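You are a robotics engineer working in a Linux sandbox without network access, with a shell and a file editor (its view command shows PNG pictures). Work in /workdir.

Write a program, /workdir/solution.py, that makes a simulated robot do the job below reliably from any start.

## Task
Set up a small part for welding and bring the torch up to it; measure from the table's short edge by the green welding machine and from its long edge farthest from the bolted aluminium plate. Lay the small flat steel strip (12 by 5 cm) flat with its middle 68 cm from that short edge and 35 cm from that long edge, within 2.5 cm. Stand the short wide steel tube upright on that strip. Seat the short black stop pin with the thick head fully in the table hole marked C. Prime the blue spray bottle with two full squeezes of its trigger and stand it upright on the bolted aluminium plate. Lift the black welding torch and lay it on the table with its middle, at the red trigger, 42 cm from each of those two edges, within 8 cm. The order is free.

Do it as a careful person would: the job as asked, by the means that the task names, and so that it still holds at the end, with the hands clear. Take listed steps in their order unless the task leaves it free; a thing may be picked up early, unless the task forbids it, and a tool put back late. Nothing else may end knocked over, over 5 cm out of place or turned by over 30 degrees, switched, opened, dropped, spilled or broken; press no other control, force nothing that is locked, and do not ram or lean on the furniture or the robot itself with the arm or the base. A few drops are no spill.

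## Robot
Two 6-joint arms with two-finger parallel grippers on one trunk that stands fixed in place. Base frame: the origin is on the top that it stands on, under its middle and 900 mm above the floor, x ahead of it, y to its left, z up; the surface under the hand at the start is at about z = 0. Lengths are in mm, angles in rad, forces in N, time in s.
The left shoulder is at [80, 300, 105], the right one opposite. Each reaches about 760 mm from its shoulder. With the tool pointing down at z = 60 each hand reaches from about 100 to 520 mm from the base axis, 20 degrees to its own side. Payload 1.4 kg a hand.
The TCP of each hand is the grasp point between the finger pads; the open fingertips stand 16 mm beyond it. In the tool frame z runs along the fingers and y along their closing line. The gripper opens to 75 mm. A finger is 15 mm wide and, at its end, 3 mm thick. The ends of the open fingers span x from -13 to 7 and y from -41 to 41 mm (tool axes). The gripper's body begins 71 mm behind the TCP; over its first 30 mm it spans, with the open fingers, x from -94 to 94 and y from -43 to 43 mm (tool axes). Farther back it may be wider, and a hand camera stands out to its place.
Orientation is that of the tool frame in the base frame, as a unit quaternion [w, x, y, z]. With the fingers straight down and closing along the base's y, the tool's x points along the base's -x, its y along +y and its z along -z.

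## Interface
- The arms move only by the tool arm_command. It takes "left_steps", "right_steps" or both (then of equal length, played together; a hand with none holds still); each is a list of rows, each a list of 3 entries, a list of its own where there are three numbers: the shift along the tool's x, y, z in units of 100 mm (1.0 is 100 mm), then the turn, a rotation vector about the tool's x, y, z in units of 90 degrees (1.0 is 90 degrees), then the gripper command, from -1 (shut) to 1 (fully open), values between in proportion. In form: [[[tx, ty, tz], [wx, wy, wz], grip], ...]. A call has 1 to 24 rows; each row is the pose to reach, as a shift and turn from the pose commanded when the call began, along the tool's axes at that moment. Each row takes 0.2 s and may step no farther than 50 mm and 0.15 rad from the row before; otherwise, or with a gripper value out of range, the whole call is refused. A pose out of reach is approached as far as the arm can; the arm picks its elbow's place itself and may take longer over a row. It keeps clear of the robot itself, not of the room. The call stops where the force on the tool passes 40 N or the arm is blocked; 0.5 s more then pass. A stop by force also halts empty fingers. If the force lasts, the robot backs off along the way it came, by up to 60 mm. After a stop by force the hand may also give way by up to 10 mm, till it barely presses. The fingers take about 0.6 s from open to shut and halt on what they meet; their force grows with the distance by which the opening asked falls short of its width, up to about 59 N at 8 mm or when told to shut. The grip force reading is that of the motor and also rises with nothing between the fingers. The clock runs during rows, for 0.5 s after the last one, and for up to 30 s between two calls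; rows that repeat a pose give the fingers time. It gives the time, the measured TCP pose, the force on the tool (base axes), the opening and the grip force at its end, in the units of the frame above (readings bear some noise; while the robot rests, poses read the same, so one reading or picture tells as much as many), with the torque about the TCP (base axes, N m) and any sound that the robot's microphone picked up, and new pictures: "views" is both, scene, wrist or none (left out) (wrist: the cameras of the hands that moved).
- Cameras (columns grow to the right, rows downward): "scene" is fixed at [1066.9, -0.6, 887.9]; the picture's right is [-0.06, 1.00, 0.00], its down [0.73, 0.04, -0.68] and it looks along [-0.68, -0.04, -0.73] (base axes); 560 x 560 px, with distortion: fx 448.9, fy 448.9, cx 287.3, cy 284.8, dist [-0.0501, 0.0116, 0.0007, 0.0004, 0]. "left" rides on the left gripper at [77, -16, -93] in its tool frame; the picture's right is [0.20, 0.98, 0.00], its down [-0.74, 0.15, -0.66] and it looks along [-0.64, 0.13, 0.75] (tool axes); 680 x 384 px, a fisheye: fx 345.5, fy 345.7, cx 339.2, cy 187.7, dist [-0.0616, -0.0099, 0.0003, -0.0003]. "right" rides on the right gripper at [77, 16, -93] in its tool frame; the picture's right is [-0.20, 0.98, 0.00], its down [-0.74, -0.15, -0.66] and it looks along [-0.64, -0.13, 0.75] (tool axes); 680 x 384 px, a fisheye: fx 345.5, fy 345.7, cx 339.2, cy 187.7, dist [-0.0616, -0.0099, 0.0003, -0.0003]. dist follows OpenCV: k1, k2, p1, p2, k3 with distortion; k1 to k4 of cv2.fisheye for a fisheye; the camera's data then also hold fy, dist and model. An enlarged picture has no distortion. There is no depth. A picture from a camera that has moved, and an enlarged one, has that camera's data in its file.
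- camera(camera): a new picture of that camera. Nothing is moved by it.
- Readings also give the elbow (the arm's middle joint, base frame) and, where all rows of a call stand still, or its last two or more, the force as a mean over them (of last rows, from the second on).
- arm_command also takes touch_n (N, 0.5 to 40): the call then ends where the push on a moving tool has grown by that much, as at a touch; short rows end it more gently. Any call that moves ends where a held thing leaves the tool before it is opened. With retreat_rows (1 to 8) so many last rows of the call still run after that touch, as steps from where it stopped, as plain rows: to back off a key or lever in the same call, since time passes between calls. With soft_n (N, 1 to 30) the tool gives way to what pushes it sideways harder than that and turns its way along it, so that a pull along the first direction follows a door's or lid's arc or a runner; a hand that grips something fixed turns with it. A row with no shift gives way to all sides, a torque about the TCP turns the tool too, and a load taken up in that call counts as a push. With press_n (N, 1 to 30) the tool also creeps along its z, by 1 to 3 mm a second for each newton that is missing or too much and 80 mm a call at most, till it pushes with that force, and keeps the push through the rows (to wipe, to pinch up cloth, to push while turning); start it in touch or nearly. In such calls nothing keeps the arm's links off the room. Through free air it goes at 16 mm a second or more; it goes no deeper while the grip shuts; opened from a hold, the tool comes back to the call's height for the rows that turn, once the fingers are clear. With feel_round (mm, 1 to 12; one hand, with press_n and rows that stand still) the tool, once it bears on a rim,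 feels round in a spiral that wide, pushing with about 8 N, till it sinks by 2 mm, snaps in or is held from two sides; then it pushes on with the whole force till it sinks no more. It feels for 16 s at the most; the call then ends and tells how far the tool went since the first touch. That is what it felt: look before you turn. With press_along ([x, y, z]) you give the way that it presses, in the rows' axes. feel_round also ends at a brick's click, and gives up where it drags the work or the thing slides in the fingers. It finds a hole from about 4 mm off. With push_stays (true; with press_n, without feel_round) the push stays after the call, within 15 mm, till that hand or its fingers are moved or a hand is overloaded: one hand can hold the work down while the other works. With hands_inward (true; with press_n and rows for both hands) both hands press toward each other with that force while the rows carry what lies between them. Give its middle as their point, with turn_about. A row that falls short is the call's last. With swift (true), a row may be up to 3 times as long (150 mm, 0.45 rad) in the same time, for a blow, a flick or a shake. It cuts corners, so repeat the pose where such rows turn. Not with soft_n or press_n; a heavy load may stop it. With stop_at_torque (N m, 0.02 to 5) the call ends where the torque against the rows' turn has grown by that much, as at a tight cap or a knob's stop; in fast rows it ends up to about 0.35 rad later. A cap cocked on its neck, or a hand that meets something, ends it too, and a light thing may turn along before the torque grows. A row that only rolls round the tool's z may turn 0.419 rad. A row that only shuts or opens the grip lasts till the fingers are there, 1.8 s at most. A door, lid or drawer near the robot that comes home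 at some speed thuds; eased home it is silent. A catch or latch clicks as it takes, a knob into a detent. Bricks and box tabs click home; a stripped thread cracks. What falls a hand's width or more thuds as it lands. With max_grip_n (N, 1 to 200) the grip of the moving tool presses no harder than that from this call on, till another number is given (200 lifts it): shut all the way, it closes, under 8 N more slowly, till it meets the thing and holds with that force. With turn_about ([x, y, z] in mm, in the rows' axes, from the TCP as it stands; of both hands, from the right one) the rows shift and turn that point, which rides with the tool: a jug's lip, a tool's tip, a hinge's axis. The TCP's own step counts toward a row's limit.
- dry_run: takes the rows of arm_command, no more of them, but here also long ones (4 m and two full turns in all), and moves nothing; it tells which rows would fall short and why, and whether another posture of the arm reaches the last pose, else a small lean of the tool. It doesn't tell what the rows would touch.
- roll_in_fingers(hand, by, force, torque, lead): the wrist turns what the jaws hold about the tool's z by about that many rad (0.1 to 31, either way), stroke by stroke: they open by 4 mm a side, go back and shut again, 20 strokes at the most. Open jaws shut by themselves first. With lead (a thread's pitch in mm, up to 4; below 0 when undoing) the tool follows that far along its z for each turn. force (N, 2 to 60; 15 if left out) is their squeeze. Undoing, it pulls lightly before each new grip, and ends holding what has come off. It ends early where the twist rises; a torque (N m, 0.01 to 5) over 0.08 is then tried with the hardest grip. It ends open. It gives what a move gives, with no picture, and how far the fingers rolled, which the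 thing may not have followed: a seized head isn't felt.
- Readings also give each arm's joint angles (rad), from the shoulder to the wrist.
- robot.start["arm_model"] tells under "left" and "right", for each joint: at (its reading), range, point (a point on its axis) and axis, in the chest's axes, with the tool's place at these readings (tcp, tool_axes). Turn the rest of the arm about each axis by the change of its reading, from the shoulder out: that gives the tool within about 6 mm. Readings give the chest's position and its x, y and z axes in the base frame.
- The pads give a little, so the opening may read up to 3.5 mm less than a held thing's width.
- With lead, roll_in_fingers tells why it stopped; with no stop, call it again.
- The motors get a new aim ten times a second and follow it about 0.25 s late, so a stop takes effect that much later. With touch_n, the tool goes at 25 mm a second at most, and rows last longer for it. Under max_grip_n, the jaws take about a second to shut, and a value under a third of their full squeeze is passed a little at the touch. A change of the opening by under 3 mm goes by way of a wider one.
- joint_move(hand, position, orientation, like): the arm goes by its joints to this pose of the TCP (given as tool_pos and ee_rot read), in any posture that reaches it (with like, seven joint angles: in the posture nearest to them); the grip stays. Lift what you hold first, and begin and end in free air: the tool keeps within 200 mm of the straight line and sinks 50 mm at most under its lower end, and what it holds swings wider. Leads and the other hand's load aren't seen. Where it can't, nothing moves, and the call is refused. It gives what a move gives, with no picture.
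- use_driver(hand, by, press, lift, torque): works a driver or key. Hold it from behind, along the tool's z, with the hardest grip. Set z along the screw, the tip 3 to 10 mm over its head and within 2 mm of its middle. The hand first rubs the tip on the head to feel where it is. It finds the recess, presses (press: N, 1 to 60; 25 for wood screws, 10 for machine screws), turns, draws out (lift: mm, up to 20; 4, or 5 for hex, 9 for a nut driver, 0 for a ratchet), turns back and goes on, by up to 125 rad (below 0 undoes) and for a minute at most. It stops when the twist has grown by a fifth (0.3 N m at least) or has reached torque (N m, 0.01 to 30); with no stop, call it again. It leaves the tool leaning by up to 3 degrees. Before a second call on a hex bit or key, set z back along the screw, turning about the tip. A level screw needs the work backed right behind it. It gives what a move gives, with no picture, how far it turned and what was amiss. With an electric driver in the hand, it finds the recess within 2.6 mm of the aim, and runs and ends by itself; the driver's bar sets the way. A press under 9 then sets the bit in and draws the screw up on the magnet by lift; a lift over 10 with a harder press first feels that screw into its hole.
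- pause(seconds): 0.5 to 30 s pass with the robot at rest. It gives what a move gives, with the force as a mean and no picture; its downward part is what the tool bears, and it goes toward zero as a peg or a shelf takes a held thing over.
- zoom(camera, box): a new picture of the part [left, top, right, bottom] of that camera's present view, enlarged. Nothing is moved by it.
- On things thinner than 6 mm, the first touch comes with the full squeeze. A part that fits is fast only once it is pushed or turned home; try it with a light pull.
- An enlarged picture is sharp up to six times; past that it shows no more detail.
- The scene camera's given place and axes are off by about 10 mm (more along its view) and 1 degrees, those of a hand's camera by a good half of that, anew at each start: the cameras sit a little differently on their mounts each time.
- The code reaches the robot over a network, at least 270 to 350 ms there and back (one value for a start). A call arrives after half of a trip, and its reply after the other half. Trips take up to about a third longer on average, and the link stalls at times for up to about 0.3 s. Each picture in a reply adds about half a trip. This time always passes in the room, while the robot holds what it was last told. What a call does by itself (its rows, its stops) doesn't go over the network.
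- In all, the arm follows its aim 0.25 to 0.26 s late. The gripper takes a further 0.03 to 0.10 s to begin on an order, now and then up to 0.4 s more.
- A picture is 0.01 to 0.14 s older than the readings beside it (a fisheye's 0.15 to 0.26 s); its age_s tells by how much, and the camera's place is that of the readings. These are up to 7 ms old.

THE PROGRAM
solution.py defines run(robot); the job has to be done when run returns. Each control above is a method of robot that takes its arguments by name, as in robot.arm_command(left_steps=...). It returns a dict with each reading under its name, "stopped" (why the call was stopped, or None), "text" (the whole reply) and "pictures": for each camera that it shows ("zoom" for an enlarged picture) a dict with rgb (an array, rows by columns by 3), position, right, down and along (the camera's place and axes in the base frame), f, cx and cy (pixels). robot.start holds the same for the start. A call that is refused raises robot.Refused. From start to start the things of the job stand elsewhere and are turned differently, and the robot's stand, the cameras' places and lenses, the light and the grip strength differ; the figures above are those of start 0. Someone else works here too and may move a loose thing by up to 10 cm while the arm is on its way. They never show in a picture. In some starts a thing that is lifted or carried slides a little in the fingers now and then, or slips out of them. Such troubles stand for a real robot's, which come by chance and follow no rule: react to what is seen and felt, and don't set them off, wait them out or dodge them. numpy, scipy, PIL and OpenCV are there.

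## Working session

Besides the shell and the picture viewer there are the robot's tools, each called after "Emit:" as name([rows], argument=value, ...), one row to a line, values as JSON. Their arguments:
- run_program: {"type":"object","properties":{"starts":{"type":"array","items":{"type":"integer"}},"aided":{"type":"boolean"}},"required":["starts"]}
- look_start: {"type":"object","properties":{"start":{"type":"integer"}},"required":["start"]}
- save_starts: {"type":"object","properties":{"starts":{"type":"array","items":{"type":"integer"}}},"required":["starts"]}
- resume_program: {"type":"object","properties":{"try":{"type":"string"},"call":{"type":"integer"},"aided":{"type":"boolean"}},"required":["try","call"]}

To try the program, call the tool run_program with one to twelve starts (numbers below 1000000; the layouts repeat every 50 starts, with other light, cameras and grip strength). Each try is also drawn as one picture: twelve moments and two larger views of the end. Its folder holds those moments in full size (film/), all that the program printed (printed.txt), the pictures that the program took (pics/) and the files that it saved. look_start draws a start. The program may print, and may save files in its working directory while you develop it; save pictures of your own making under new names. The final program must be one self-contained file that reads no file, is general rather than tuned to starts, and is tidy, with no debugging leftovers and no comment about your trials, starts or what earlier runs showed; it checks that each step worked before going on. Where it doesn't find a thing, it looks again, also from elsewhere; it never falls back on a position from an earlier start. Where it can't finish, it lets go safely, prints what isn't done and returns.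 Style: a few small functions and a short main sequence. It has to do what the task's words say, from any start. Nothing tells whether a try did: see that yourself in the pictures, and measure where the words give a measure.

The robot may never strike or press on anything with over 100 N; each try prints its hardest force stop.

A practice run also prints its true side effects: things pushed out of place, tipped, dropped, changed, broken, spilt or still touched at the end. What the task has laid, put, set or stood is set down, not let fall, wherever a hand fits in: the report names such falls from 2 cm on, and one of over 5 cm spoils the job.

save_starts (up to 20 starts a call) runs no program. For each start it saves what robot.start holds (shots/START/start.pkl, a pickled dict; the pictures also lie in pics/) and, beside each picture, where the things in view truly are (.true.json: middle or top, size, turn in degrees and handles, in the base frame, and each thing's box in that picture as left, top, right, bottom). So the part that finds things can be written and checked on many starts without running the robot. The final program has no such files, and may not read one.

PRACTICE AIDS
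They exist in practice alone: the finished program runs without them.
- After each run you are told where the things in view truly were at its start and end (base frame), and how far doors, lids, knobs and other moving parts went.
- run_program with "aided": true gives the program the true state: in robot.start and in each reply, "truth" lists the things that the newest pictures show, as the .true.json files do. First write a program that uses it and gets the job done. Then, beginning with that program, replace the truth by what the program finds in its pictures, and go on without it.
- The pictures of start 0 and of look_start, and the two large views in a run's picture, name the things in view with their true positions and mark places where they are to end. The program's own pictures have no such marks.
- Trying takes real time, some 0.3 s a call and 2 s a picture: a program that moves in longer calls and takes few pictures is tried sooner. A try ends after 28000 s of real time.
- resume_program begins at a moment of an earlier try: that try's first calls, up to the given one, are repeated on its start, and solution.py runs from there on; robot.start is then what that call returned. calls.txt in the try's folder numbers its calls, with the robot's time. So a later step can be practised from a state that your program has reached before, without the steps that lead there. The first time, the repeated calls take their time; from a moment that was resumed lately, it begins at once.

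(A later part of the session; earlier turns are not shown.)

```bash
cd /workdir; ls; ls runs | tail -20; wc -l src/*
```

```text
__pycache__
build.sh
dv.py
ed.py
lg.sh
mont.py
off.py
old
pics
runs
scenes.pkl
shots
solution.py
src
start0
t_23.py
t_a.py
t_b.py
t_c.py
t_cal.py
t_cover.py
t_crop.py
t_d.py
t_det.py
t_dry.py
t_e.py
t_f.py
t_finger.py
t_fit.py
t_g.py
t_green.py
t_grip.py
t_grips.py
t_held.py
t_loc.py
t_log.py
t_lying.py
t_meas.py
t_model.py
t_mount.py
t_over.py
t_pin.py
t_pin2.py
t_plan.py
t_reach.py
t_reg.py
t_search.py
t_show.py
t_sight.py
t_stand.py
t_survey.py
t_torch.py
t_x.py
viz
018_start0
018_start5
019_start0
019_start5
020_start1
020_start2
020_start3
020_start4
020_start6
020_start7
021_start13
021_start16
021_start17
021_start23
021_start25
021_start28
022_start13
022_start16
022_start23
022_start25
  180 src/a_geom.py
  103 src/b_grid.py
   96 src/c_kin.py
  137 src/d_things.py
  201 src/e_see.py
   52 src/e_table.py
  160 src/f_hand.py
   49 src/g_cell.py
  152 src/h_plan.py
  165 src/i_find.py
  186 src/j_handle.py
  151 src/k_steps.py
   18 src/l_run.py
   92 src/x_debug.py
   39 src/x_exp.py
   14 src/y_drop.py
   17 src/y_exp.py
   14 src/y_look.py
    9 src/y_run.py
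   16 src/z_dry.py
 1851 total
```

```bash
cd /workdir; grep -v '^ *$' runs/022_start23/printed.txt | grep -v "'survey'\|'look_over'\|route via" | cut -c1-220 | head -330
```

```text
origin error [9.  7.9 0. ]
Looking again: no free way for the right hand
#40 168s green 0.0000
#43 181s green 0.0178
#44 190s survey: plate [-0.2 -0.   0. ] yaw 0.0 tilt None C None welder 1 [-0. -0.  0.] cpu 158
#46 190s grip bottle right w 30.5 o 48 heading -9 lean 1.50 margin -1 end [571.9 -90.6  13. ] 90 worth 17
#49 201s bearing True
#53 211s ['take_bearing'] bottle found 0.72 [-0.2 -0.5  0.5] yaw 0.3 tilt 0 
#53 211s took bearing True [-2.7  1.9 -6.1]
#58 218s ['take_bearing'] bottle found 0.73 [-0.1 -0.6  0.5] yaw 0.0 tilt 0 
#58 218s took bearing True [3.6 1.5 1.9]
#61 222s ['take_bearing'] bottle found 0.73 [-0.2  0.3  0.5] yaw 1.4 tilt 0 
#61 222s took bearing True [2.8 0.1 0.8]
#64 228s shut 32.4
#67 230s held bottle 32.2 0.76 [-0.2  0.2  2.3] yaw 2.0 tilt 3 est tilt 2.7 tcp [  3.5   3.1 144.8]
#71 248s held bottle 31.8 0.72 [ 0.7 -0.  -0.1] yaw 2.5 tilt 2 est tilt 1.4 tcp [  2.6   3.3 144.4]
#75 265s pressed 7 [581.1 -86.3  10.6] [0.1, -1.0, -0.7]
#80 270s ['take_bearing'] bottle found 0.78 [0.3 0.7 0.5] yaw -0.4 tilt 0 
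#80 270s took bearing True [-6.7  1.8 -0.3]
#84 284s bearing True
#87 292s ['take_bearing'] bottle found 0.78 [0.2 0.6 0.5] yaw -0.4 tilt 0 
#87 292s took bearing True [-3.8  2.6  0.5]
#92 299s ['take_bearing'] bottle found 0.78 [0.2 0.6 0.5] yaw -0.3 tilt 0 
#92 299s took bearing True [-0.2  1.9 -0.8]
#97 305s ['take_bearing'] bottle found 0.80 [0.2 0.1 0.5] yaw -0.8 tilt 0 
#97 305s took bearing True [2.  0.3 1. ]
   #102 stop: stopped in row 2 (right hand): the held thing left the tool; the comma []
   #102 heard click
#104 316s shut 47.4
#105 318s shut 47.4
#110 325s squeeze True
#112 325s ['take_bearing'] bottle found 0.70 [-1.4  4.5 -1.5] yaw 0.6 tilt 3 
#112 325s took bearing True [-5.9  5.7 -6.5]
   #116 stop: stopped in row 2 (right hand): the held thing left the tool; the comma []
   #116 heard click
#118 335s shut 48.9
#119 336s shut 48.9
#124 343s squeeze True
#126 343s ['take_bearing'] bottle found 0.58 [ 3.5 31.1 -2.5] yaw -10.1 tilt 6 searched
#126 343s took bearing False [0. 0. 0.]
#126 343s ['locate'] bottle found 0.50 [-1.6  1.3 -2.5] yaw -3.6 tilt 6 searched
#134 383s ['take_bearing'] bottle LOST 0.03 [36.4 -6.7 -1.5] yaw -9.6 tilt 15 searched
#134 383s took bearing False [0. 0. 0.]
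#134 383s ['locate'] bottle LOST 0.12 [36.4 -6.7 -1.5] yaw -9.6 tilt 15 searched
Looking again: the bottle is not where it was
#158 521s survey: plate [-0.2 -0.   0. ] yaw 0.0 tilt None C None welder 1 [-0. -0.  0.] cpu 523
#174 617s survey: plate [-0.2 -0.   0. ] yaw 0.0 tilt None C None welder 1 [-0. -0.  0.] cpu 667
#190 714s survey: plate [-0.2 -0.   0. ] yaw 0.0 tilt None C None welder 1 [-0. -0.  0.] cpu 828
Looking again: the bottle or its place is not to be seen
#206 812s survey: plate [-0.2 -0.   0. ] yaw 0.0 tilt None C None welder 1 [-0. -0.  0.] cpu 1014
#222 908s survey: plate [-0.2 -0.   0. ] yaw 0.0 tilt None C None welder 1 [-0. -0.  0.] cpu 1184
#238 1005s survey: plate [-0.2 -0.   0. ] yaw 0.0 tilt None C None welder 1 [-0. -0.  0.] cpu 1372
Looking again: the bottle or its place is not to be seen
#253 1101s survey: plate [-0.2 -0.   0. ] yaw 0.0 tilt None C None welder 1 [-0. -0.  0.] cpu 1528
#269 1202s survey: plate [-0.2 -0.   0. ] yaw 0.0 tilt None C None welder 1 [-0. -0.  0.] cpu 1717
#285 1303s survey: plate [-0.2 -0.   0. ] yaw 0.0 tilt None C None welder 1 [-0. -0.  0.] cpu 1862
#286 1303s grip strip right w 50 o 70 heading -270 lean 0.00 margin 10 end [ 250. -130.    0.] 105 worth 10
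#289 1339s ['locate'] strip found 0.89 [ 0.2  0.4 -0. ] yaw -0.1 tilt 0 
#294 1346s ['locate'] strip found 0.89 [-0.   0.5 -0. ] yaw -0.2 tilt 0 
#297 1350s ['locate'] strip found 0.86 [-0.1  0.3  0. ] yaw -0.3 tilt 0 
#298 1354s shut 49.9
#301 1356s held strip 49.9 0.70 [-0.1  0.4 -0.6] yaw -0.5 tilt 0 est tilt 0.3 tcp [ 0.4  0.4 17.8]
#305 1364s held strip 49.9 0.75 [ 1.  -0.1 -0.7] yaw 0.0 tilt 0 est tilt 0.5 tcp [ 0.9  0.4 17.8]
#308 1372s pressed 7 [ 250.3 -129.9   -0.3] [1.1, 1.4, 5.3]
#313 1376s ['locate'] strip found 0.84 [0.3 1.1 0. ] yaw 0.4 tilt 0 
#315 1385s grip tube right w 38 o 64 heading 0 lean 0.00 margin 13 end [ 250.3 -129.9    6. ] 0 worth 6
#319 1390s ['locate'] tube found 0.70 [0.  0.3 0. ] yaw 0.0 tilt 0 
#326 1399s ['locate'] tube found 0.64 [0.1 0.3 0. ] yaw 0.0 tilt 0 
#330 1405s ['locate'] tube found 0.59 [0.  0.5 0. ] yaw 0.0 tilt 0 
#331 1410s shut 36.7
#334 1412s held tube 36.7 0.55 [-0.3  0.1  0.5] yaw 0.0 tilt 0 est tilt 0.2 tcp [ 0.5 -0.3 22.3]
#335 1419s FORCED DROP tube 38.29431530573381
Looking again: dropped on purpose
#363 1532s survey: plate [-0.2 -0.   0. ] yaw 0.0 tilt None C [-0.  0.  0.] welder 1 [-0. -0.  0.] cpu 2117
#379 1633s survey: plate [-0.2 -0.   0. ] yaw 0.0 tilt None C [-0.  0.  0.] welder 1 [-0. -0.  0.] cpu 2286
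#395 1732s survey: plate [-0.2 -0.   0. ] yaw 0.0 tilt None C [-0.  0.  0.] welder 1 [-0. -0.  0.] cpu 2477
#397 1732s grip tube right w 38 o 64 heading 0 lean 0.00 margin 13 end [ 250.6 -130.     6. ] 0 worth 6
#400 1769s ['locate'] tube found 0.71 [0.4 0.5 0. ] yaw 0.0 tilt 0 
#404 1776s ['locate'] tube found 0.63 [0.1 0.8 0. ] yaw 0.0 tilt 0 
#408 1783s ['locate'] tube found 0.63 [0.2 1.1 0. ] yaw 0.0 tilt 0 
#409 1787s shut 37.0
#412 1789s held tube 37.0 0.56 [ 0.1 -0.4  0.1] yaw 0.0 tilt 0 est tilt 0.1 tcp [-0.5 -0.2 21.4]
#415 1800s held tube 37.0 0.57 [-0.2  0.5 -0.4] yaw 0.0 tilt 0 est tilt 0.1 tcp [-0.7 -0.5 21.4]
#415 1800s ['put_down'] strip found 0.84 [-0.2  0.6 -0. ] yaw 0.1 tilt 0 
#418 1814s pressed 7 [ 250.2 -128.9    5.7] [2.6, -0.4, 7.7]
#423 1818s ['locate'] tube found 0.68 [0.3 0.4 0. ] yaw 0.0 tilt 0 
#425 1824s grip pin right w 24.6 o 56 heading 0 lean 0.00 margin 16 end [ 331.8 -237.4  -22. ] 0 worth 18
#428 1829s ['locate'] pin found 0.73 [0.2 0.3 0. ] yaw 0.0 tilt 0 
#433 1838s ['locate'] pin found 0.72 [0.  0.3 0. ] yaw 0.0 tilt 0 
#436 1844s ['locate'] pin found 0.73 [-0.3  0.2  0. ] yaw 0.0 tilt 0 
#437 1849s shut 24.1
#440 1850s held pin 24.1 0.72 [-0.3 -0.3 -0.2] yaw 0.0 tilt 0 est tilt 0.3 tcp [-1.1  0.3 51.2]
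#441 1861s FORCED DROP pin 46.53608300052275
Looking again: dropped on purpose
#469 1976s survey: plate [-0.2 -0.   0. ] yaw 0.0 tilt None C [-0.  0.  0.] welder 1 [-0. -0.  0.] cpu 2790
#485 2077s survey: plate [-0.2 -0.   0. ] yaw 0.0 tilt None C [-0.  0.  0.] welder 1 [-0. -0.  0.] cpu 2961
#501 2175s survey: plate [-0.2 -0.   0. ] yaw 0.0 tilt None C [-0.  0.  0.] welder 1 [-0. -0.  0.] cpu 3106
#501 2175s grip pin NONE
#501 2175s grip pin NONE
#552 2175s grip pin left w 24.6 o 52 heading -12 lean 0.00 margin 14 end [266.4 194.4  12.3] 0 worth 19
#553 2175s grip pin left w 24.6 o 52 heading -12 lean 0.00 margin 14 end [266.4 194.4  12.3] 0 worth 19
#557 2263s ['locate'] pin found 0.78 [ 0.5  0.3 -1. ] yaw 0.0 tilt 90 LYING 
#562 2271s ['locate'] pin found 0.79 [ 0.6  0.1 -1. ] yaw 0.0 tilt 90 LYING 
#567 2278s ['locate'] pin found 0.81 [ 0.6  0.4 -1. ] yaw 0.0 tilt 90 LYING 
#569 2283s shut 24.0
#572 2285s held pin 24.0 0.80 [ 0.3  1.6 -0.6] yaw 0.0 tilt 90 est tilt 89.9 tcp [-5.7 -0.3 34.4]
#576 2291s held pin 24.0 0.79 [ 0.4  0.  -1.1] yaw 0.0 tilt 90 est tilt 89.9 tcp [-5.7 -0.4 34.1]
#578 2298s pressed 7 [266.8 193.7  10.7] [0.8, 0.6, 6.1]
#583 2303s ['locate'] pin found 0.79 [-0.1  0.4 -1. ] yaw 0.0 tilt 90 LYING 
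#583 2303s grip pin NONE
#584 2303s grip pin left w 24.6 o 48 heading 0 lean 0.52 margin 7 end [357.2 194.4   0. ] 30 worth 18
#585 2303s grip pin left w 24.6 o 48 heading 0 lean 0.52 margin 7 end [357.2 194.4   0. ] 30 worth 18
#586 2303s grip pin left w 24.6 o 48 heading 0 lean 0.52 margin 7 end [357.2 194.4   0. ] 30 worth 18
#589 2311s ['locate'] pin found 0.87 [-0.3  0.2 -1. ] yaw 0.0 tilt 90 LYING 
#596 2322s ['locate'] pin found 0.91 [-0.3 -0.1 -1. ] yaw 0.0 tilt 90 LYING 
#600 2329s ['locate'] pin found 0.90 [-0.4 -0.1 -1. ] yaw 0.0 tilt 90 LYING 
#601 2334s shut 24.2
#604 2336s held pin 24.2 0.90 [-0.2 -0.4 -0.7] yaw 0.0 tilt 87 est tilt 87.7 tcp [-5.9  0.2 55.9]
#608 2348s held pin 24.2 0.77 [-0.8 -0.3  0.9] yaw 0.0 tilt 1 est tilt 0.7 tcp [-6.1 -0.1 55.6]
#610 2354s pressed 7 [366.  194.9   1. ] [-2.4, -0.1, 6.3]
#615 2359s ['locate'] pin found 0.75 [-0.3  0.2  0. ] yaw 0.0 tilt 0 
#615 2359s grip pin NONE
#622 2359s grip tube left w 38 o 64 heading 30 lean 0.00 margin 4 end [255.6  42.    0. ] 0 worth 18
#625 2359s grip tube left w 38 o 64 heading 30 lean 0.00 margin 4 end [255.6  42.    0. ] 0 worth 18
#628 2383s ['locate'] tube found 0.72 [0.4 0.3 0. ] yaw 0.0 tilt 0 
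#636 2395s ['locate'] tube found 0.69 [0.4 0.3 0. ] yaw 0.0 tilt 0 
#641 2403s ['locate'] tube found 0.61 [0.4 0.5 0. ] yaw 0.0 tilt 0 
#642 2408s shut 34.6
#645 2409s held tube 34.6 0.50 [ 1.5  1.2 -2.1] yaw 0.0 tilt 0 est tilt 0.5 tcp [-0.4  0.  20.8]
#649 2422s held tube 34.6 0.53 [ 0.9  0.2 -2.4] yaw 0.0 tilt 1 est tilt 0.3 tcp [-0.   1.  20.8]
#652 2436s pressed 7 [255.9  41.6  -2.5] [-0.1, -0.6, 8.7]
#657 2440s ['locate'] tube found 0.76 [-0.2 -0.3  0. ] yaw 0.0 tilt 0 
#661 2440s grip pin left w 24.6 o 48 heading -14 lean 0.80 margin 12 end [ 331.8 -237.4  -22. ] -30 worth 0
#664 2450s ['locate'] pin found 0.72 [0.  0.7 0. ] yaw 0.0 tilt 0 
#668 2456s ['locate'] pin found 0.74 [0.  0.6 0. ] yaw 0.0 tilt 0 
#672 2462s ['locate'] pin found 0.84 [-0.1  0.5  0. ] yaw 0.0 tilt 0 
#673 2466s shut 23.9
#676 2468s held pin 23.9 0.78 [ 0.9  0.1 -0.1] yaw 0.0 tilt 1 est tilt 0.9 tcp [-2.1  2.4 58.4]
#680 2480s held pin 23.9 0.82 [ 1.1 -0.5  0. ] yaw 0.0 tilt 1 est tilt 1.0 tcp [-1.8  2.5 58.5]
#686 2488s held pin 23.9 0.81 [ 1.4 -0.4  0.3] yaw 0.0 tilt 0 est tilt 0.3 tcp [-1.9  2.6 58.4]
#688 2494s pressed 6 [ 331.6 -238.3  -11.7] [-0.2, 0.6, 0.7]
#689 2497s pressed 15 [ 331.5 -239.1  -25.5] [-2.8, 7.2, 14.1]
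#694 2502s ['locate'] pin found 0.74 [ 3.5 -0.7  0. ] yaw 0.0 tilt 0 
#695 2510s grip torch NONE
#697 2510s grip tube left w 38 o 64 heading -0 lean 0.00 margin 13 end [255.6  42.    0. ] 0 worth 20
#698 2510s grip tube left w 38 o 64 heading -0 lean 0.00 margin 13 end [255.6  42.    0. ] 0 worth 20
#702 2517s ['locate'] tube found 0.75 [-0.  -0.1  0. ] yaw 0.0 tilt 0 
#706 2524s ['locate'] tube found 0.69 [-0.5 -0.1  0. ] yaw 0.0 tilt 0 
#710 2531s ['locate'] tube found 0.66 [-0.  -0.3  0. ] yaw 0.0 tilt 0 
#711 2535s shut 36.6
#714 2537s held tube 36.6 0.49 [ 0.7 -0.5 -0.7] yaw 0.0 tilt 0 est tilt 0.2 tcp [-1.7  0.5 22. ]
#717 2546s held tube 36.6 0.49 [ 1.   0.1 -1.3] yaw 0.0 tilt 0 est tilt 0.4 tcp [-1.5  0.2 22. ]
#719 2558s pressed 7 [255.9  41.1  -1.9] [-0.1, 1.1, 6.8]
#724 2562s ['locate'] tube found 0.74 [ 0.2  0.1 -0. ] yaw 0.0 tilt 0 
#724 2562s grip torch NONE
#726 2562s grip tube left w 38 o 64 heading 0 lean 0.00 margin 13 end [255.6  42.    0. ] 0 worth 20
#727 2562s grip tube left w 38 o 64 heading 0 lean 0.00 margin 13 end [255.6  42.    0. ] 0 worth 20
#730 2570s ['locate'] tube found 0.76 [ 0.  -0.2 -0. ] yaw 0.0 tilt 0 
#735 2578s ['locate'] tube found 0.69 [ 0.   0.1 -0. ] yaw 0.0 tilt 0 
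#738 2584s ['locate'] tube found 0.67 [ 0.1 -0.4 -0. ] yaw 0.0 tilt 0 
#739 2588s shut 36.7
#742 2590s held tube 36.7 0.52 [-0.2 -0.2  0.1] yaw 0.0 tilt 0 est tilt 0.1 tcp [-0.4  0.6 23. ]
#745 2598s held tube 36.7 0.53 [0.1 0.1 0. ] yaw 0.0 tilt 0 est tilt 0.3 tcp [-0.4  0.6 23. ]
#748 2611s pressed 7 [255.1  41.4  -0.3] [2.0, -2.1, 8.0]
#753 2616s ['locate'] tube found 0.75 [-0.2 -0.1  0. ] yaw 0.0 tilt 0 
#753 2616s grip torch NONE
#755 2616s grip tube left w 38 o 64 heading -0 lean 0.00 margin 13 end [255.6  42.    0. ] 0 worth 20
#756 2616s grip tube left w 38 o 64 heading -0 lean 0.00 margin 13 end [255.6  42.    0. ] 0 worth 20
#759 2623s ['locate'] tube found 0.75 [-0.2 -0.   0. ] yaw 0.0 tilt 0 
#764 2630s ['locate'] tube found 0.69 [-0.1  0.1  0. ] yaw 0.0 tilt 0 
#767 2636s ['locate'] tube found 0.65 [-0.1 -0.1  0. ] yaw 0.0 tilt 0 
#768 2640s shut 36.7
#771 2642s held tube 36.7 0.48 [-0.3  0.6 -1.4] yaw 0.0 tilt 0 est tilt 0.2 tcp [-0.6  0.4 22.1]
#774 2648s held tube 36.7 0.49 [ 0.7 -0.5 -0.8] yaw 0.0 tilt 0 est tilt 0.2 tcp [-0.5  0.1 22.1]
#777 2661s pressed 7 [255.2  42.   -1.6] [2.1, -1.4, 8.1]
#782 2665s ['locate'] tube found 0.75 [-0.4  0.2  0. ] yaw 0.0 tilt 0 
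#782 2665s grip torch NONE
#784 2665s grip tube left w 38 o 64 heading 0 lean 0.00 margin 13 end [255.6  42.    0. ] 0 worth 20
#785 2665s grip tube left w 38 o 64 heading 0 lean 0.00 margin 13 end [255.6  42.    0. ] 0 worth 20
#788 2673s ['locate'] tube found 0.74 [-0.8  0.1  0. ] yaw 0.0 tilt 0 
#793 2680s ['locate'] tube found 0.68 [-0.7  0.1  0. ] yaw 0.0 tilt 0 
#796 2686s ['locate'] tube found 0.67 [-0.3 -0.2  0. ] yaw 0.0 tilt 0 
#797 2691s shut 36.8
#800 2692s held tube 36.8 0.51 [-0.5 -0.   0.5] yaw 0.0 tilt 0 est tilt 0.2 tcp [-0.4  0.4 23.3]
#803 2702s held tube 36.8 0.50 [-0.4 -0.5  0.6] yaw 0.0 tilt 0 est tilt 0.1 tcp [-0.4  0.3 23.3]
#805 2714s pressed 7 [255.4  42.2  -0.5] [3.1, -1.5, 8.3]
#810 2719s ['locate'] tube found 0.75 [-0.7  0.5 -0. ] yaw 0.0 tilt 0 
#810 2719s grip torch NONE
#812 2719s grip tube left w 38 o 64 heading 0 lean 0.00 margin 13 end [255.6  42.    0. ] 0 worth 20
#813 2719s grip tube left w 38 o 64 heading 0 lean 0.00 margin 13 end [255.6  42.    0. ] 0 worth 20
#816 2726s ['locate'] tube found 0.76 [-0.3  0.7 -0. ] yaw 0.0 tilt 0 
#821 2734s ['locate'] tube found 0.69 [-0.6  0.6 -0. ] yaw 0.0 tilt 0 
#825 2741s ['locate'] tube found 0.66 [-1.2 -0.1 -0. ] yaw 0.0 tilt 0 
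#826 2745s shut 36.8
#829 2747s held tube 36.8 0.50 [-0.9 -0.4  0.3] yaw 0.0 tilt 0 est tilt 0.3 tcp [-0.2  0.4 22.4]
#832 2756s held tube 36.8 0.51 [-1.2  0.2  0.3] yaw 0.0 tilt 0 est tilt 0.2 tcp [-0.1  0.3 22.4]
#835 2769s pressed 7 [254.9  42.2  -0.7] [2.6, -2.5, 10.2]
#840 2773s ['locate'] tube found 0.74 [-0.5  0.5  0. ] yaw 0.0 tilt 0 
Looking again: no hand got to the torch
NOT done: stand the bottle on the plate
Done: prime the bottle
Done: lay the strip in its place
NOT done: stand the tube on the strip
Done: seat the pin in hole C
NOT done: lay the torch in its place
#842 2778s END cpu 3339
```

```bash
cd /workdir; cat src/k_steps.py src/j_handle.py src/l_run.py
```

```text
# ---------------------------------------------------------------- the steps of the job

SQUEEZES = backed(tools_at([(15.5, 0, 150)], ACROSS, (1.45, 1.55)), 5)
TRIGGER_OUT, TRIGGER_IN = 62.0, 49.0
PIN_DEPTH = 22.0
PECKS = np.r_[np.zeros((2, 2)), circle(1.7, 6), circle(3.3, 10)]
TORCH_TRIGGER, TORCH_TAIL = (58, -20, 0), (-230, 0, 0)


def best_squeeze(cell, frame):
    """The worth, the hand and the tool pose of the best way to squeeze the trigger of the bottle in this pose."""
    tools, bottle = frame @ SQUEEZES, cell.things["bottle"]
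    merits = np.array([worth(cell, hand, tools, WIDE_OPEN, (bottle,)) for hand in cell.hands])
    h, k = np.unravel_index(merits.argmax(), merits.shape)
    return merits.max(), cell.hands[h], SQUEEZES[k]


def squeeze(hand, frame, tool):
    """Work the trigger once, with the hand following so that the bottle stays; tells whether the pump was heard."""
    clicks = hand.clicks
    for opening in (64, 58, 53, 48, 0, 0, 49, 54, 59, 64, WIDE_OPEN):
        hand.asked = opening
        shift = (np.clip(opening + 1, TRIGGER_IN, TRIGGER_OUT) - TRIGGER_OUT) / 2
        hand.play(np.array([frame @ pose((shift, 0, 0)) @ tool] * 2))
    return hand.clicks > clicks


def seat(cell, hand, end):
    """Try the pin's tip on the hole, and round about it, until it sinks; then press it home."""
    for count, shift in enumerate(PECKS):
        above = pose((*shift, PIN_DEPTH + 5)) @ end
        hand.settle(above @ inv(hand.hold), 0.7)
        if count % 6 < 2:
            locate_held(cell, hand)
            hand.settle(above @ inv(hand.hold), 0.7)
        hand.press(6, 7)
        if hand.held()[2, 3] < -6:
            break
    else:
        raise Failed("the pin did not find its hole")
    hand.press(15, 10)
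    if hand.held()[2, 3] > 2.5 - PIN_DEPTH:
        locate_held(cell, hand)
    if hand.held()[2, 3] > 2.5 - PIN_DEPTH:
        raise Failed("the pin did not go home")


def stand_bottle(cell, bottle):
    middle = cell.things["plate"].place()
    ends = spun(at_height(middle + 15 * unit(cell.hands[0].foot - middle), cell.things["plate"].top()))
    merits = np.array([best_squeeze(cell, end)[0] for end in ends])
    move_thing(cell, bottle, ends[merits >= merits.max() - 3])


def prime_bottle(cell, bottle):
    if not bottle_stands(cell, bottle) or best_squeeze(cell, bottle.pose)[0] < 8:
        stand_bottle(cell, bottle)
        rest(cell)
    for _ in range(3):
        merit, hand, tool = best_squeeze(cell, bottle.pose)
        if merit > 0 and reach_for(cell, bottle, hand, tool, WIDE_OPEN):
            break
    else:
        raise Failed("no hand got to the trigger")
    while cell.squeezes < 2 and squeeze(hand, bottle.pose, tool):
        cell.squeezes += 1
        locate(cell, bottle, hand)
        hand.settle(bottle.pose @ tool, 1.3)
    withdraw(hand)
    locate(cell, bottle, hand)


def lay_strip(cell, strip):
    move_thing(cell, strip, spun(measured(cell, *STRIP_PLACE)))


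def stand_tube(cell, tube):
    strip = cell.things["strip"]
    if not strip_lies(cell, strip):
        raise Failed("the strip is not in its place")
    move_thing(cell, tube, spun(at_height(strip.place(), strip.top())))


def seat_pin(cell, pin):
    if cell.hole_c is None:
        survey(cell)
    if cell.hole_c is None or pin.pose is None:
        raise Failed("hole C or the pin is not to be seen")
    move_thing(cell, pin, spun(at_height(cell.hole_c, -PIN_DEPTH)), seat)


def lay_torch(cell, torch):
    """Swing the torch about its stiff cable, so that the cable lies much as it did and doesn't pull it away."""
    place = measured(cell, *TORCH_PLACE)
    yaw = bearing(place - carry(torch.pose, TORCH_TAIL)) - bearing(np.subtract(TORCH_TRIGGER, TORCH_TAIL))
    ends = np.array([upright(*place, yaw + swing) for swing in (0, -0.05, 0.05)]) @ inv(pose(TORCH_TRIGGER))
    hand = pick_up(cell, torch, ends)
    lift(cell, hand, 60)
    put_down(cell, hand, ends)


def bottle_stands(cell, bottle):
    plate = cell.things["plate"]
    return bottle.stands() and abs(bottle.place() - plate.place())[:2].max() < 60


def bottle_primed(cell, _):
    return cell.squeezes >= 2


def strip_lies(cell, strip):
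    return strip.stands() and length(strip.pose[:3, 3] - measured(cell, *STRIP_PLACE)) < 14


def tube_stands(cell, tube):
    strip = cell.things["strip"]
    return tube.stands() and strip.stands() and (abs(carry(inv(strip.pose), tube.place())[:2]) < (35, 9)).all()


def pin_seated(cell, pin):
    return pin.stands() and cell.hole_c is not None and length(pin.pose[:3, 3] - at_height(cell.hole_c, -PIN_DEPTH)) < 4


def torch_lies(cell, torch):
    return torch.was_lifted and torch.stands() and length(carry(torch.pose, TORCH_TRIGGER) - measured(cell, *TORCH_PLACE)) < 50


Step = namedtuple("Step", "words thing work done")
STEPS = [Step("stand the bottle on the plate", "bottle", stand_bottle, bottle_stands),
         Step("prime the bottle", "bottle", prime_bottle, bottle_primed),
         Step("lay the strip in its place", "strip", lay_strip, strip_lies),
         Step("stand the tube on the strip", "tube", stand_tube, tube_stands),
         Step("seat the pin in hole C", "pin", seat_pin, pin_seated),
         Step("lay the torch in its place", "torch", lay_torch, torch_lies)]
MOST_TRIES, MOST_ROUNDS = 6, 14


def is_done(cell, step):
    return cell.measurable() and step.done(cell, cell.things[step.thing])


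def carry_out(cell, step):
    thing = cell.things[step.thing]
    if thing.pose is None or not cell.measurable():
        raise Failed(f"the {thing.name} or its place is not to be seen")
    step.work(cell, thing)
    rest(cell)
    if not is_done(cell, step):
        raise Failed(f"the try to {step.words} did not work out")


# ---------------------------------------------------------------- handling

STRIP_PLACE, TORCH_PLACE = (680, 350), (420, 420)


def holes_in_view(cell, hand, tool):
    """How many open holes the hand's camera would have near it in its picture from this pose."""
    lens, holes = copy(hand.open_views[0]), cell.holes[cell.seen]
    lens.pose = tool @ hand.mount
    lens = lens.without([carry(tool, finger) for finger in fingers(hand.opening, 1.5)])
    return np.sum(lens.shows(lens.project(holes), holes) & (length(lens.local(holes)) < 3 * lens.pose[2, 3]))


def learn_near(cell, hand, goal):
    """A level hand's camera sees no holes: learn the arm's errors near such a goal with the hand rolled on its side."""
    tools = np.array([raised(backed(goal, back), rise) @ pose(axes=turn((0, 0, roll)))
                      for back, rise, roll in product((30, 70, 120), (40, 0, -40), (-1.75, -1.5, 1.5, 1.75))])
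    tools = tools[margins(cell, hand, tools, hand.opening, under_way=True) > 12]
    if goal[2, 2] > -0.6 and len(tools):
        travel(cell, hand, min(tools, key=lambda tool: extent(goal, tool) - 8 * min(holes_in_view(cell, hand, tool), 35)))
        cell.hand_view(hand)


def reach_for(cell, thing, hand, tool, opening):
    """Bring the open fingers round the thing, looking at it on the way; backs out and gives False if it has moved."""
    rest(cell, cell.other(hand))
    learn_near(cell, hand, backed(thing.pose @ tool, BACK))
    travel(cell, hand, backed(thing.pose @ tool, BACK))
    entry = hand.tool()
    for back, leeway in ((NEAR, 12), (0, 8), (0, 5)):
        if locate(cell, thing, hand) > leeway:
            break
        if hand.asked != opening:
            hand.set_grip(opening)
        goal = backed(thing.pose @ tool, back)
        if extent(hand.tool(), goal) > 10 and all(hand.move(backed(goal, 1), touch_n=12) for _ in range(2)):
            break
        hand.settle(goal, 1.3)
    else:
        return True
    withdraw(hand, entry)
    return False


def withdraw(hand, goal=None):
    hand.move(backed(hand.tool(), BACK) if goal is None else goal, 20)
    hand.set_grip(WIDE_OPEN)


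def pick_up(cell, thing, ends):
    """Grip the thing in a way that also suits one of the ends, first making room if need be; gives the hand."""
    for other in cell.placed(thing):
        if thing.flat and thing.distance(at_height(other.place(), 3)[None])[0] < 0:
            move_thing(cell, other, parking(cell, other))
    for _ in range(5):
        choice = choose_grip(cell, thing, ends)
        if choice is None:
            make_room(cell, thing, ends)
            continue
        hand, grip, tool = choice
        thing.tried[hand, grip.opening] += 1
        if reach_for(cell, thing, hand, grip.skew @ tool, grip.opening):
            return take_hold(thing, hand, grip, tool)
    raise Failed(f"no hand got to the {thing.name}")


def take_hold(thing, hand, grip, tool):
    hand.set_grip(0)
    if not -5 < hand.opening - grip.width < 2.5:
        raise Failed(f"the fingers missed the {thing.name}")
    offset = carry(inv(hand.tool()), (thing.pose @ grip.skew @ tool)[:3, 3])
    hand.load, hand.grip, hand.hold = thing, grip, pose(offset * (1, 0, 1)) @ inv(tool)
    thing.tried.clear()
    return hand


def lift(cell, hand, height=LIFT):
    """Raise the load straight up to this height above what it stood on."""
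    bottom = hand.load.bottom(hand.held()) - ground(cell, hand.load, hand.held())
    if bottom < height - 10:
        hand.move(raised(hand.tool(), height - bottom), 15)
        locate_held(cell, hand)
        hand.load.was_lifted = True


def set_down(cell, hand, end):
    hand.settle(raised(end, 7 if hand.tool()[2, 2] < -0.7 else 14) @ inv(hand.hold), 1.5)
    hand.press(7, 10)
    if hand.held()[2, 3] > end[2, 3] + 6:
        raise Failed(f"something is in the way under the {hand.load.name}")


def let_go(hand, end):
    """Open the fingers from a load that rests about in this pose, and draw them back."""
    thing, hand.load = hand.load, None
    thing.pose = thing.left_at = nudged(end, gap(end, hand.held()) * (1, 1, 0, 0, 0, 1))
    hand.set_grip(hand.grip.opening)
    withdraw(hand)


def put_down(cell, hand, ends, lower=set_down):
    """Carry the load to the end that suits its hold best, see that the place is as it was, and leave it there."""
    thing = hand.load
    lift(cell, hand)
    merits = end_worths(cell, hand, thing, inv(hand.hold), hand.grip.opening, raised(ends, 3), room_at(cell, thing, ends))
    if merits.max() == -np.inf:
        raise Failed(f"the {thing.name} can't be put down as it is held")
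    end = ends[merits.argmax()]
    travel(cell, hand, raised(end, HOVER - min(thing.bottom(end), 0)) @ inv(hand.hold))
    views = locate_held(cell, hand)
    for other in cell.placed(cell.things["plate"]):
        if other.distance(end[None, :3, 3])[0] < 30:
            spot(cell, other, views)
    if room_at(cell, thing, end[None])[0] < 2 or abs(ground(cell, thing, end) - max(thing.bottom(end), 0)) > 1:
        raise Failed(f"the place for the {thing.name} has changed")
    lower(cell, hand, end)
    let_go(hand, end)
    locate(cell, thing, hand)


def move_thing(cell, thing, ends, lower=set_down):
    put_down(cell, pick_up(cell, thing, ends), ends, lower)


def spun(place):
    return np.array([upright(*place, yaw) for yaw in ALL_ROUND])


def parking(cell, thing, rest=np.eye(4)):
    """Poses on free spots of the table near the thing, out of the way of the job."""
    spots = cell.holes.reshape(-1, 3) + (PITCH / 2, PITCH / 2, 0)
    spots = spots[(abs(spots - cell.origin - (290, 0, 0)) < (150, 330, 1)).all(1)]
    for place, clear in ((measured(cell, *STRIP_PLACE), 130), (cell.hole_c, 80)):
        spots = spots if place is None else spots[length(spots - place) > clear]
    room = room_at(cell, thing, pose(spots) @ upright(0, 0, 0, yaw_of(thing.pose)))
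    costs = length(spots - thing.place()) - 10 * np.minimum(room, 70)
    return np.concatenate([spun(spot)[::2] for spot in spots[np.argsort(costs)[:6]]]) @ rest


def movable_if(cell, thing, ends, changed, frame):
    """Whether a hand could move the thing to one of the ends if the changed thing had this pose (None: were gone)."""
    frame, changed.pose = changed.pose, frame
    choice = choose_grip(cell, thing, ends)
    changed.pose = frame
    return choice is not None


def make_room(cell, thing, ends):
    """Move aside what keeps the hands from the thing or its place, or else move the thing to where they can do more with it."""
    free = parking(cell, thing)
    loose = [other for other in cell.placed(thing) if other.name in ("tube", "pin", "strip")]
    for other in sorted(loose, key=lambda other: other.radius):
        if movable_if(cell, thing, ends, other, None) and choose_grip(cell, other, parking(cell, other)):
            return move_thing(cell, other, parking(cell, other))
    if not thing.stands() and not choose_grip(cell, thing, free):
        lying = parking(cell, thing, min(thing.rests, key=lambda rest: length(rest[2, :3] - thing.pose[2, :3])))
        free = lying[[movable_if(cell, thing, np.r_[ends, free], thing, frame) for frame in lying]]
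    if not len(free) or not choose_grip(cell, thing, free):
        raise Failed(f"no hand can move the {thing.name} from where it is")
    return move_thing(cell, thing, free)


def get_clear(cell, hand):
    """Open the fingers and draw them back as far as that gives more room."""
    if hand.load:
        frame = hand.held()
        hand.load.pose, hand.load = upright(*frame[:2, 3], ground(cell, hand.load, frame), yaw_of(frame)), None
    if hand.asked == 0:
        hand.set_grip(max(hand.opening + 20, 50))
    tools = np.array([backed(hand.tool(), back) for back in (0, BACK / 2, BACK)])
    withdraw(hand, tools[np.minimum(margins(cell, hand, tools, WIDE_OPEN), ROOM).argmax()])


def make_safe(cell):
    """After a mishap: set down what a hand still holds, and get the fingers clear."""
    for hand in cell.hands:
        with suppress(Failed, cell.robot.Refused):
            if hand.holds():
                put_down(cell, hand, parking(cell, hand.load))
        with suppress(cell.robot.Refused):
            if hand.holds():
                hand.press(5, 24)
            if not hand.resting:
                get_clear(cell, hand)


def run(robot):
    cell, tries = Cell(robot), Counter()
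    for _ in range(MOST_ROUNDS):
        try:
            survey(cell)
            steps = [step for step in STEPS if not is_done(cell, step) and tries[step] < MOST_TRIES]
            if not steps:
                break
            for step in sorted(steps, key=lambda step: tries[step] // 3):
                tries[step] += 1
                carry_out(cell, step)
        except (Failed, robot.Refused) as trouble:
            print("Looking again:", trouble)
            make_safe(cell)
    for step in STEPS:
        print("Done:" if is_done(cell, step) else "NOT done:", step.words)
```

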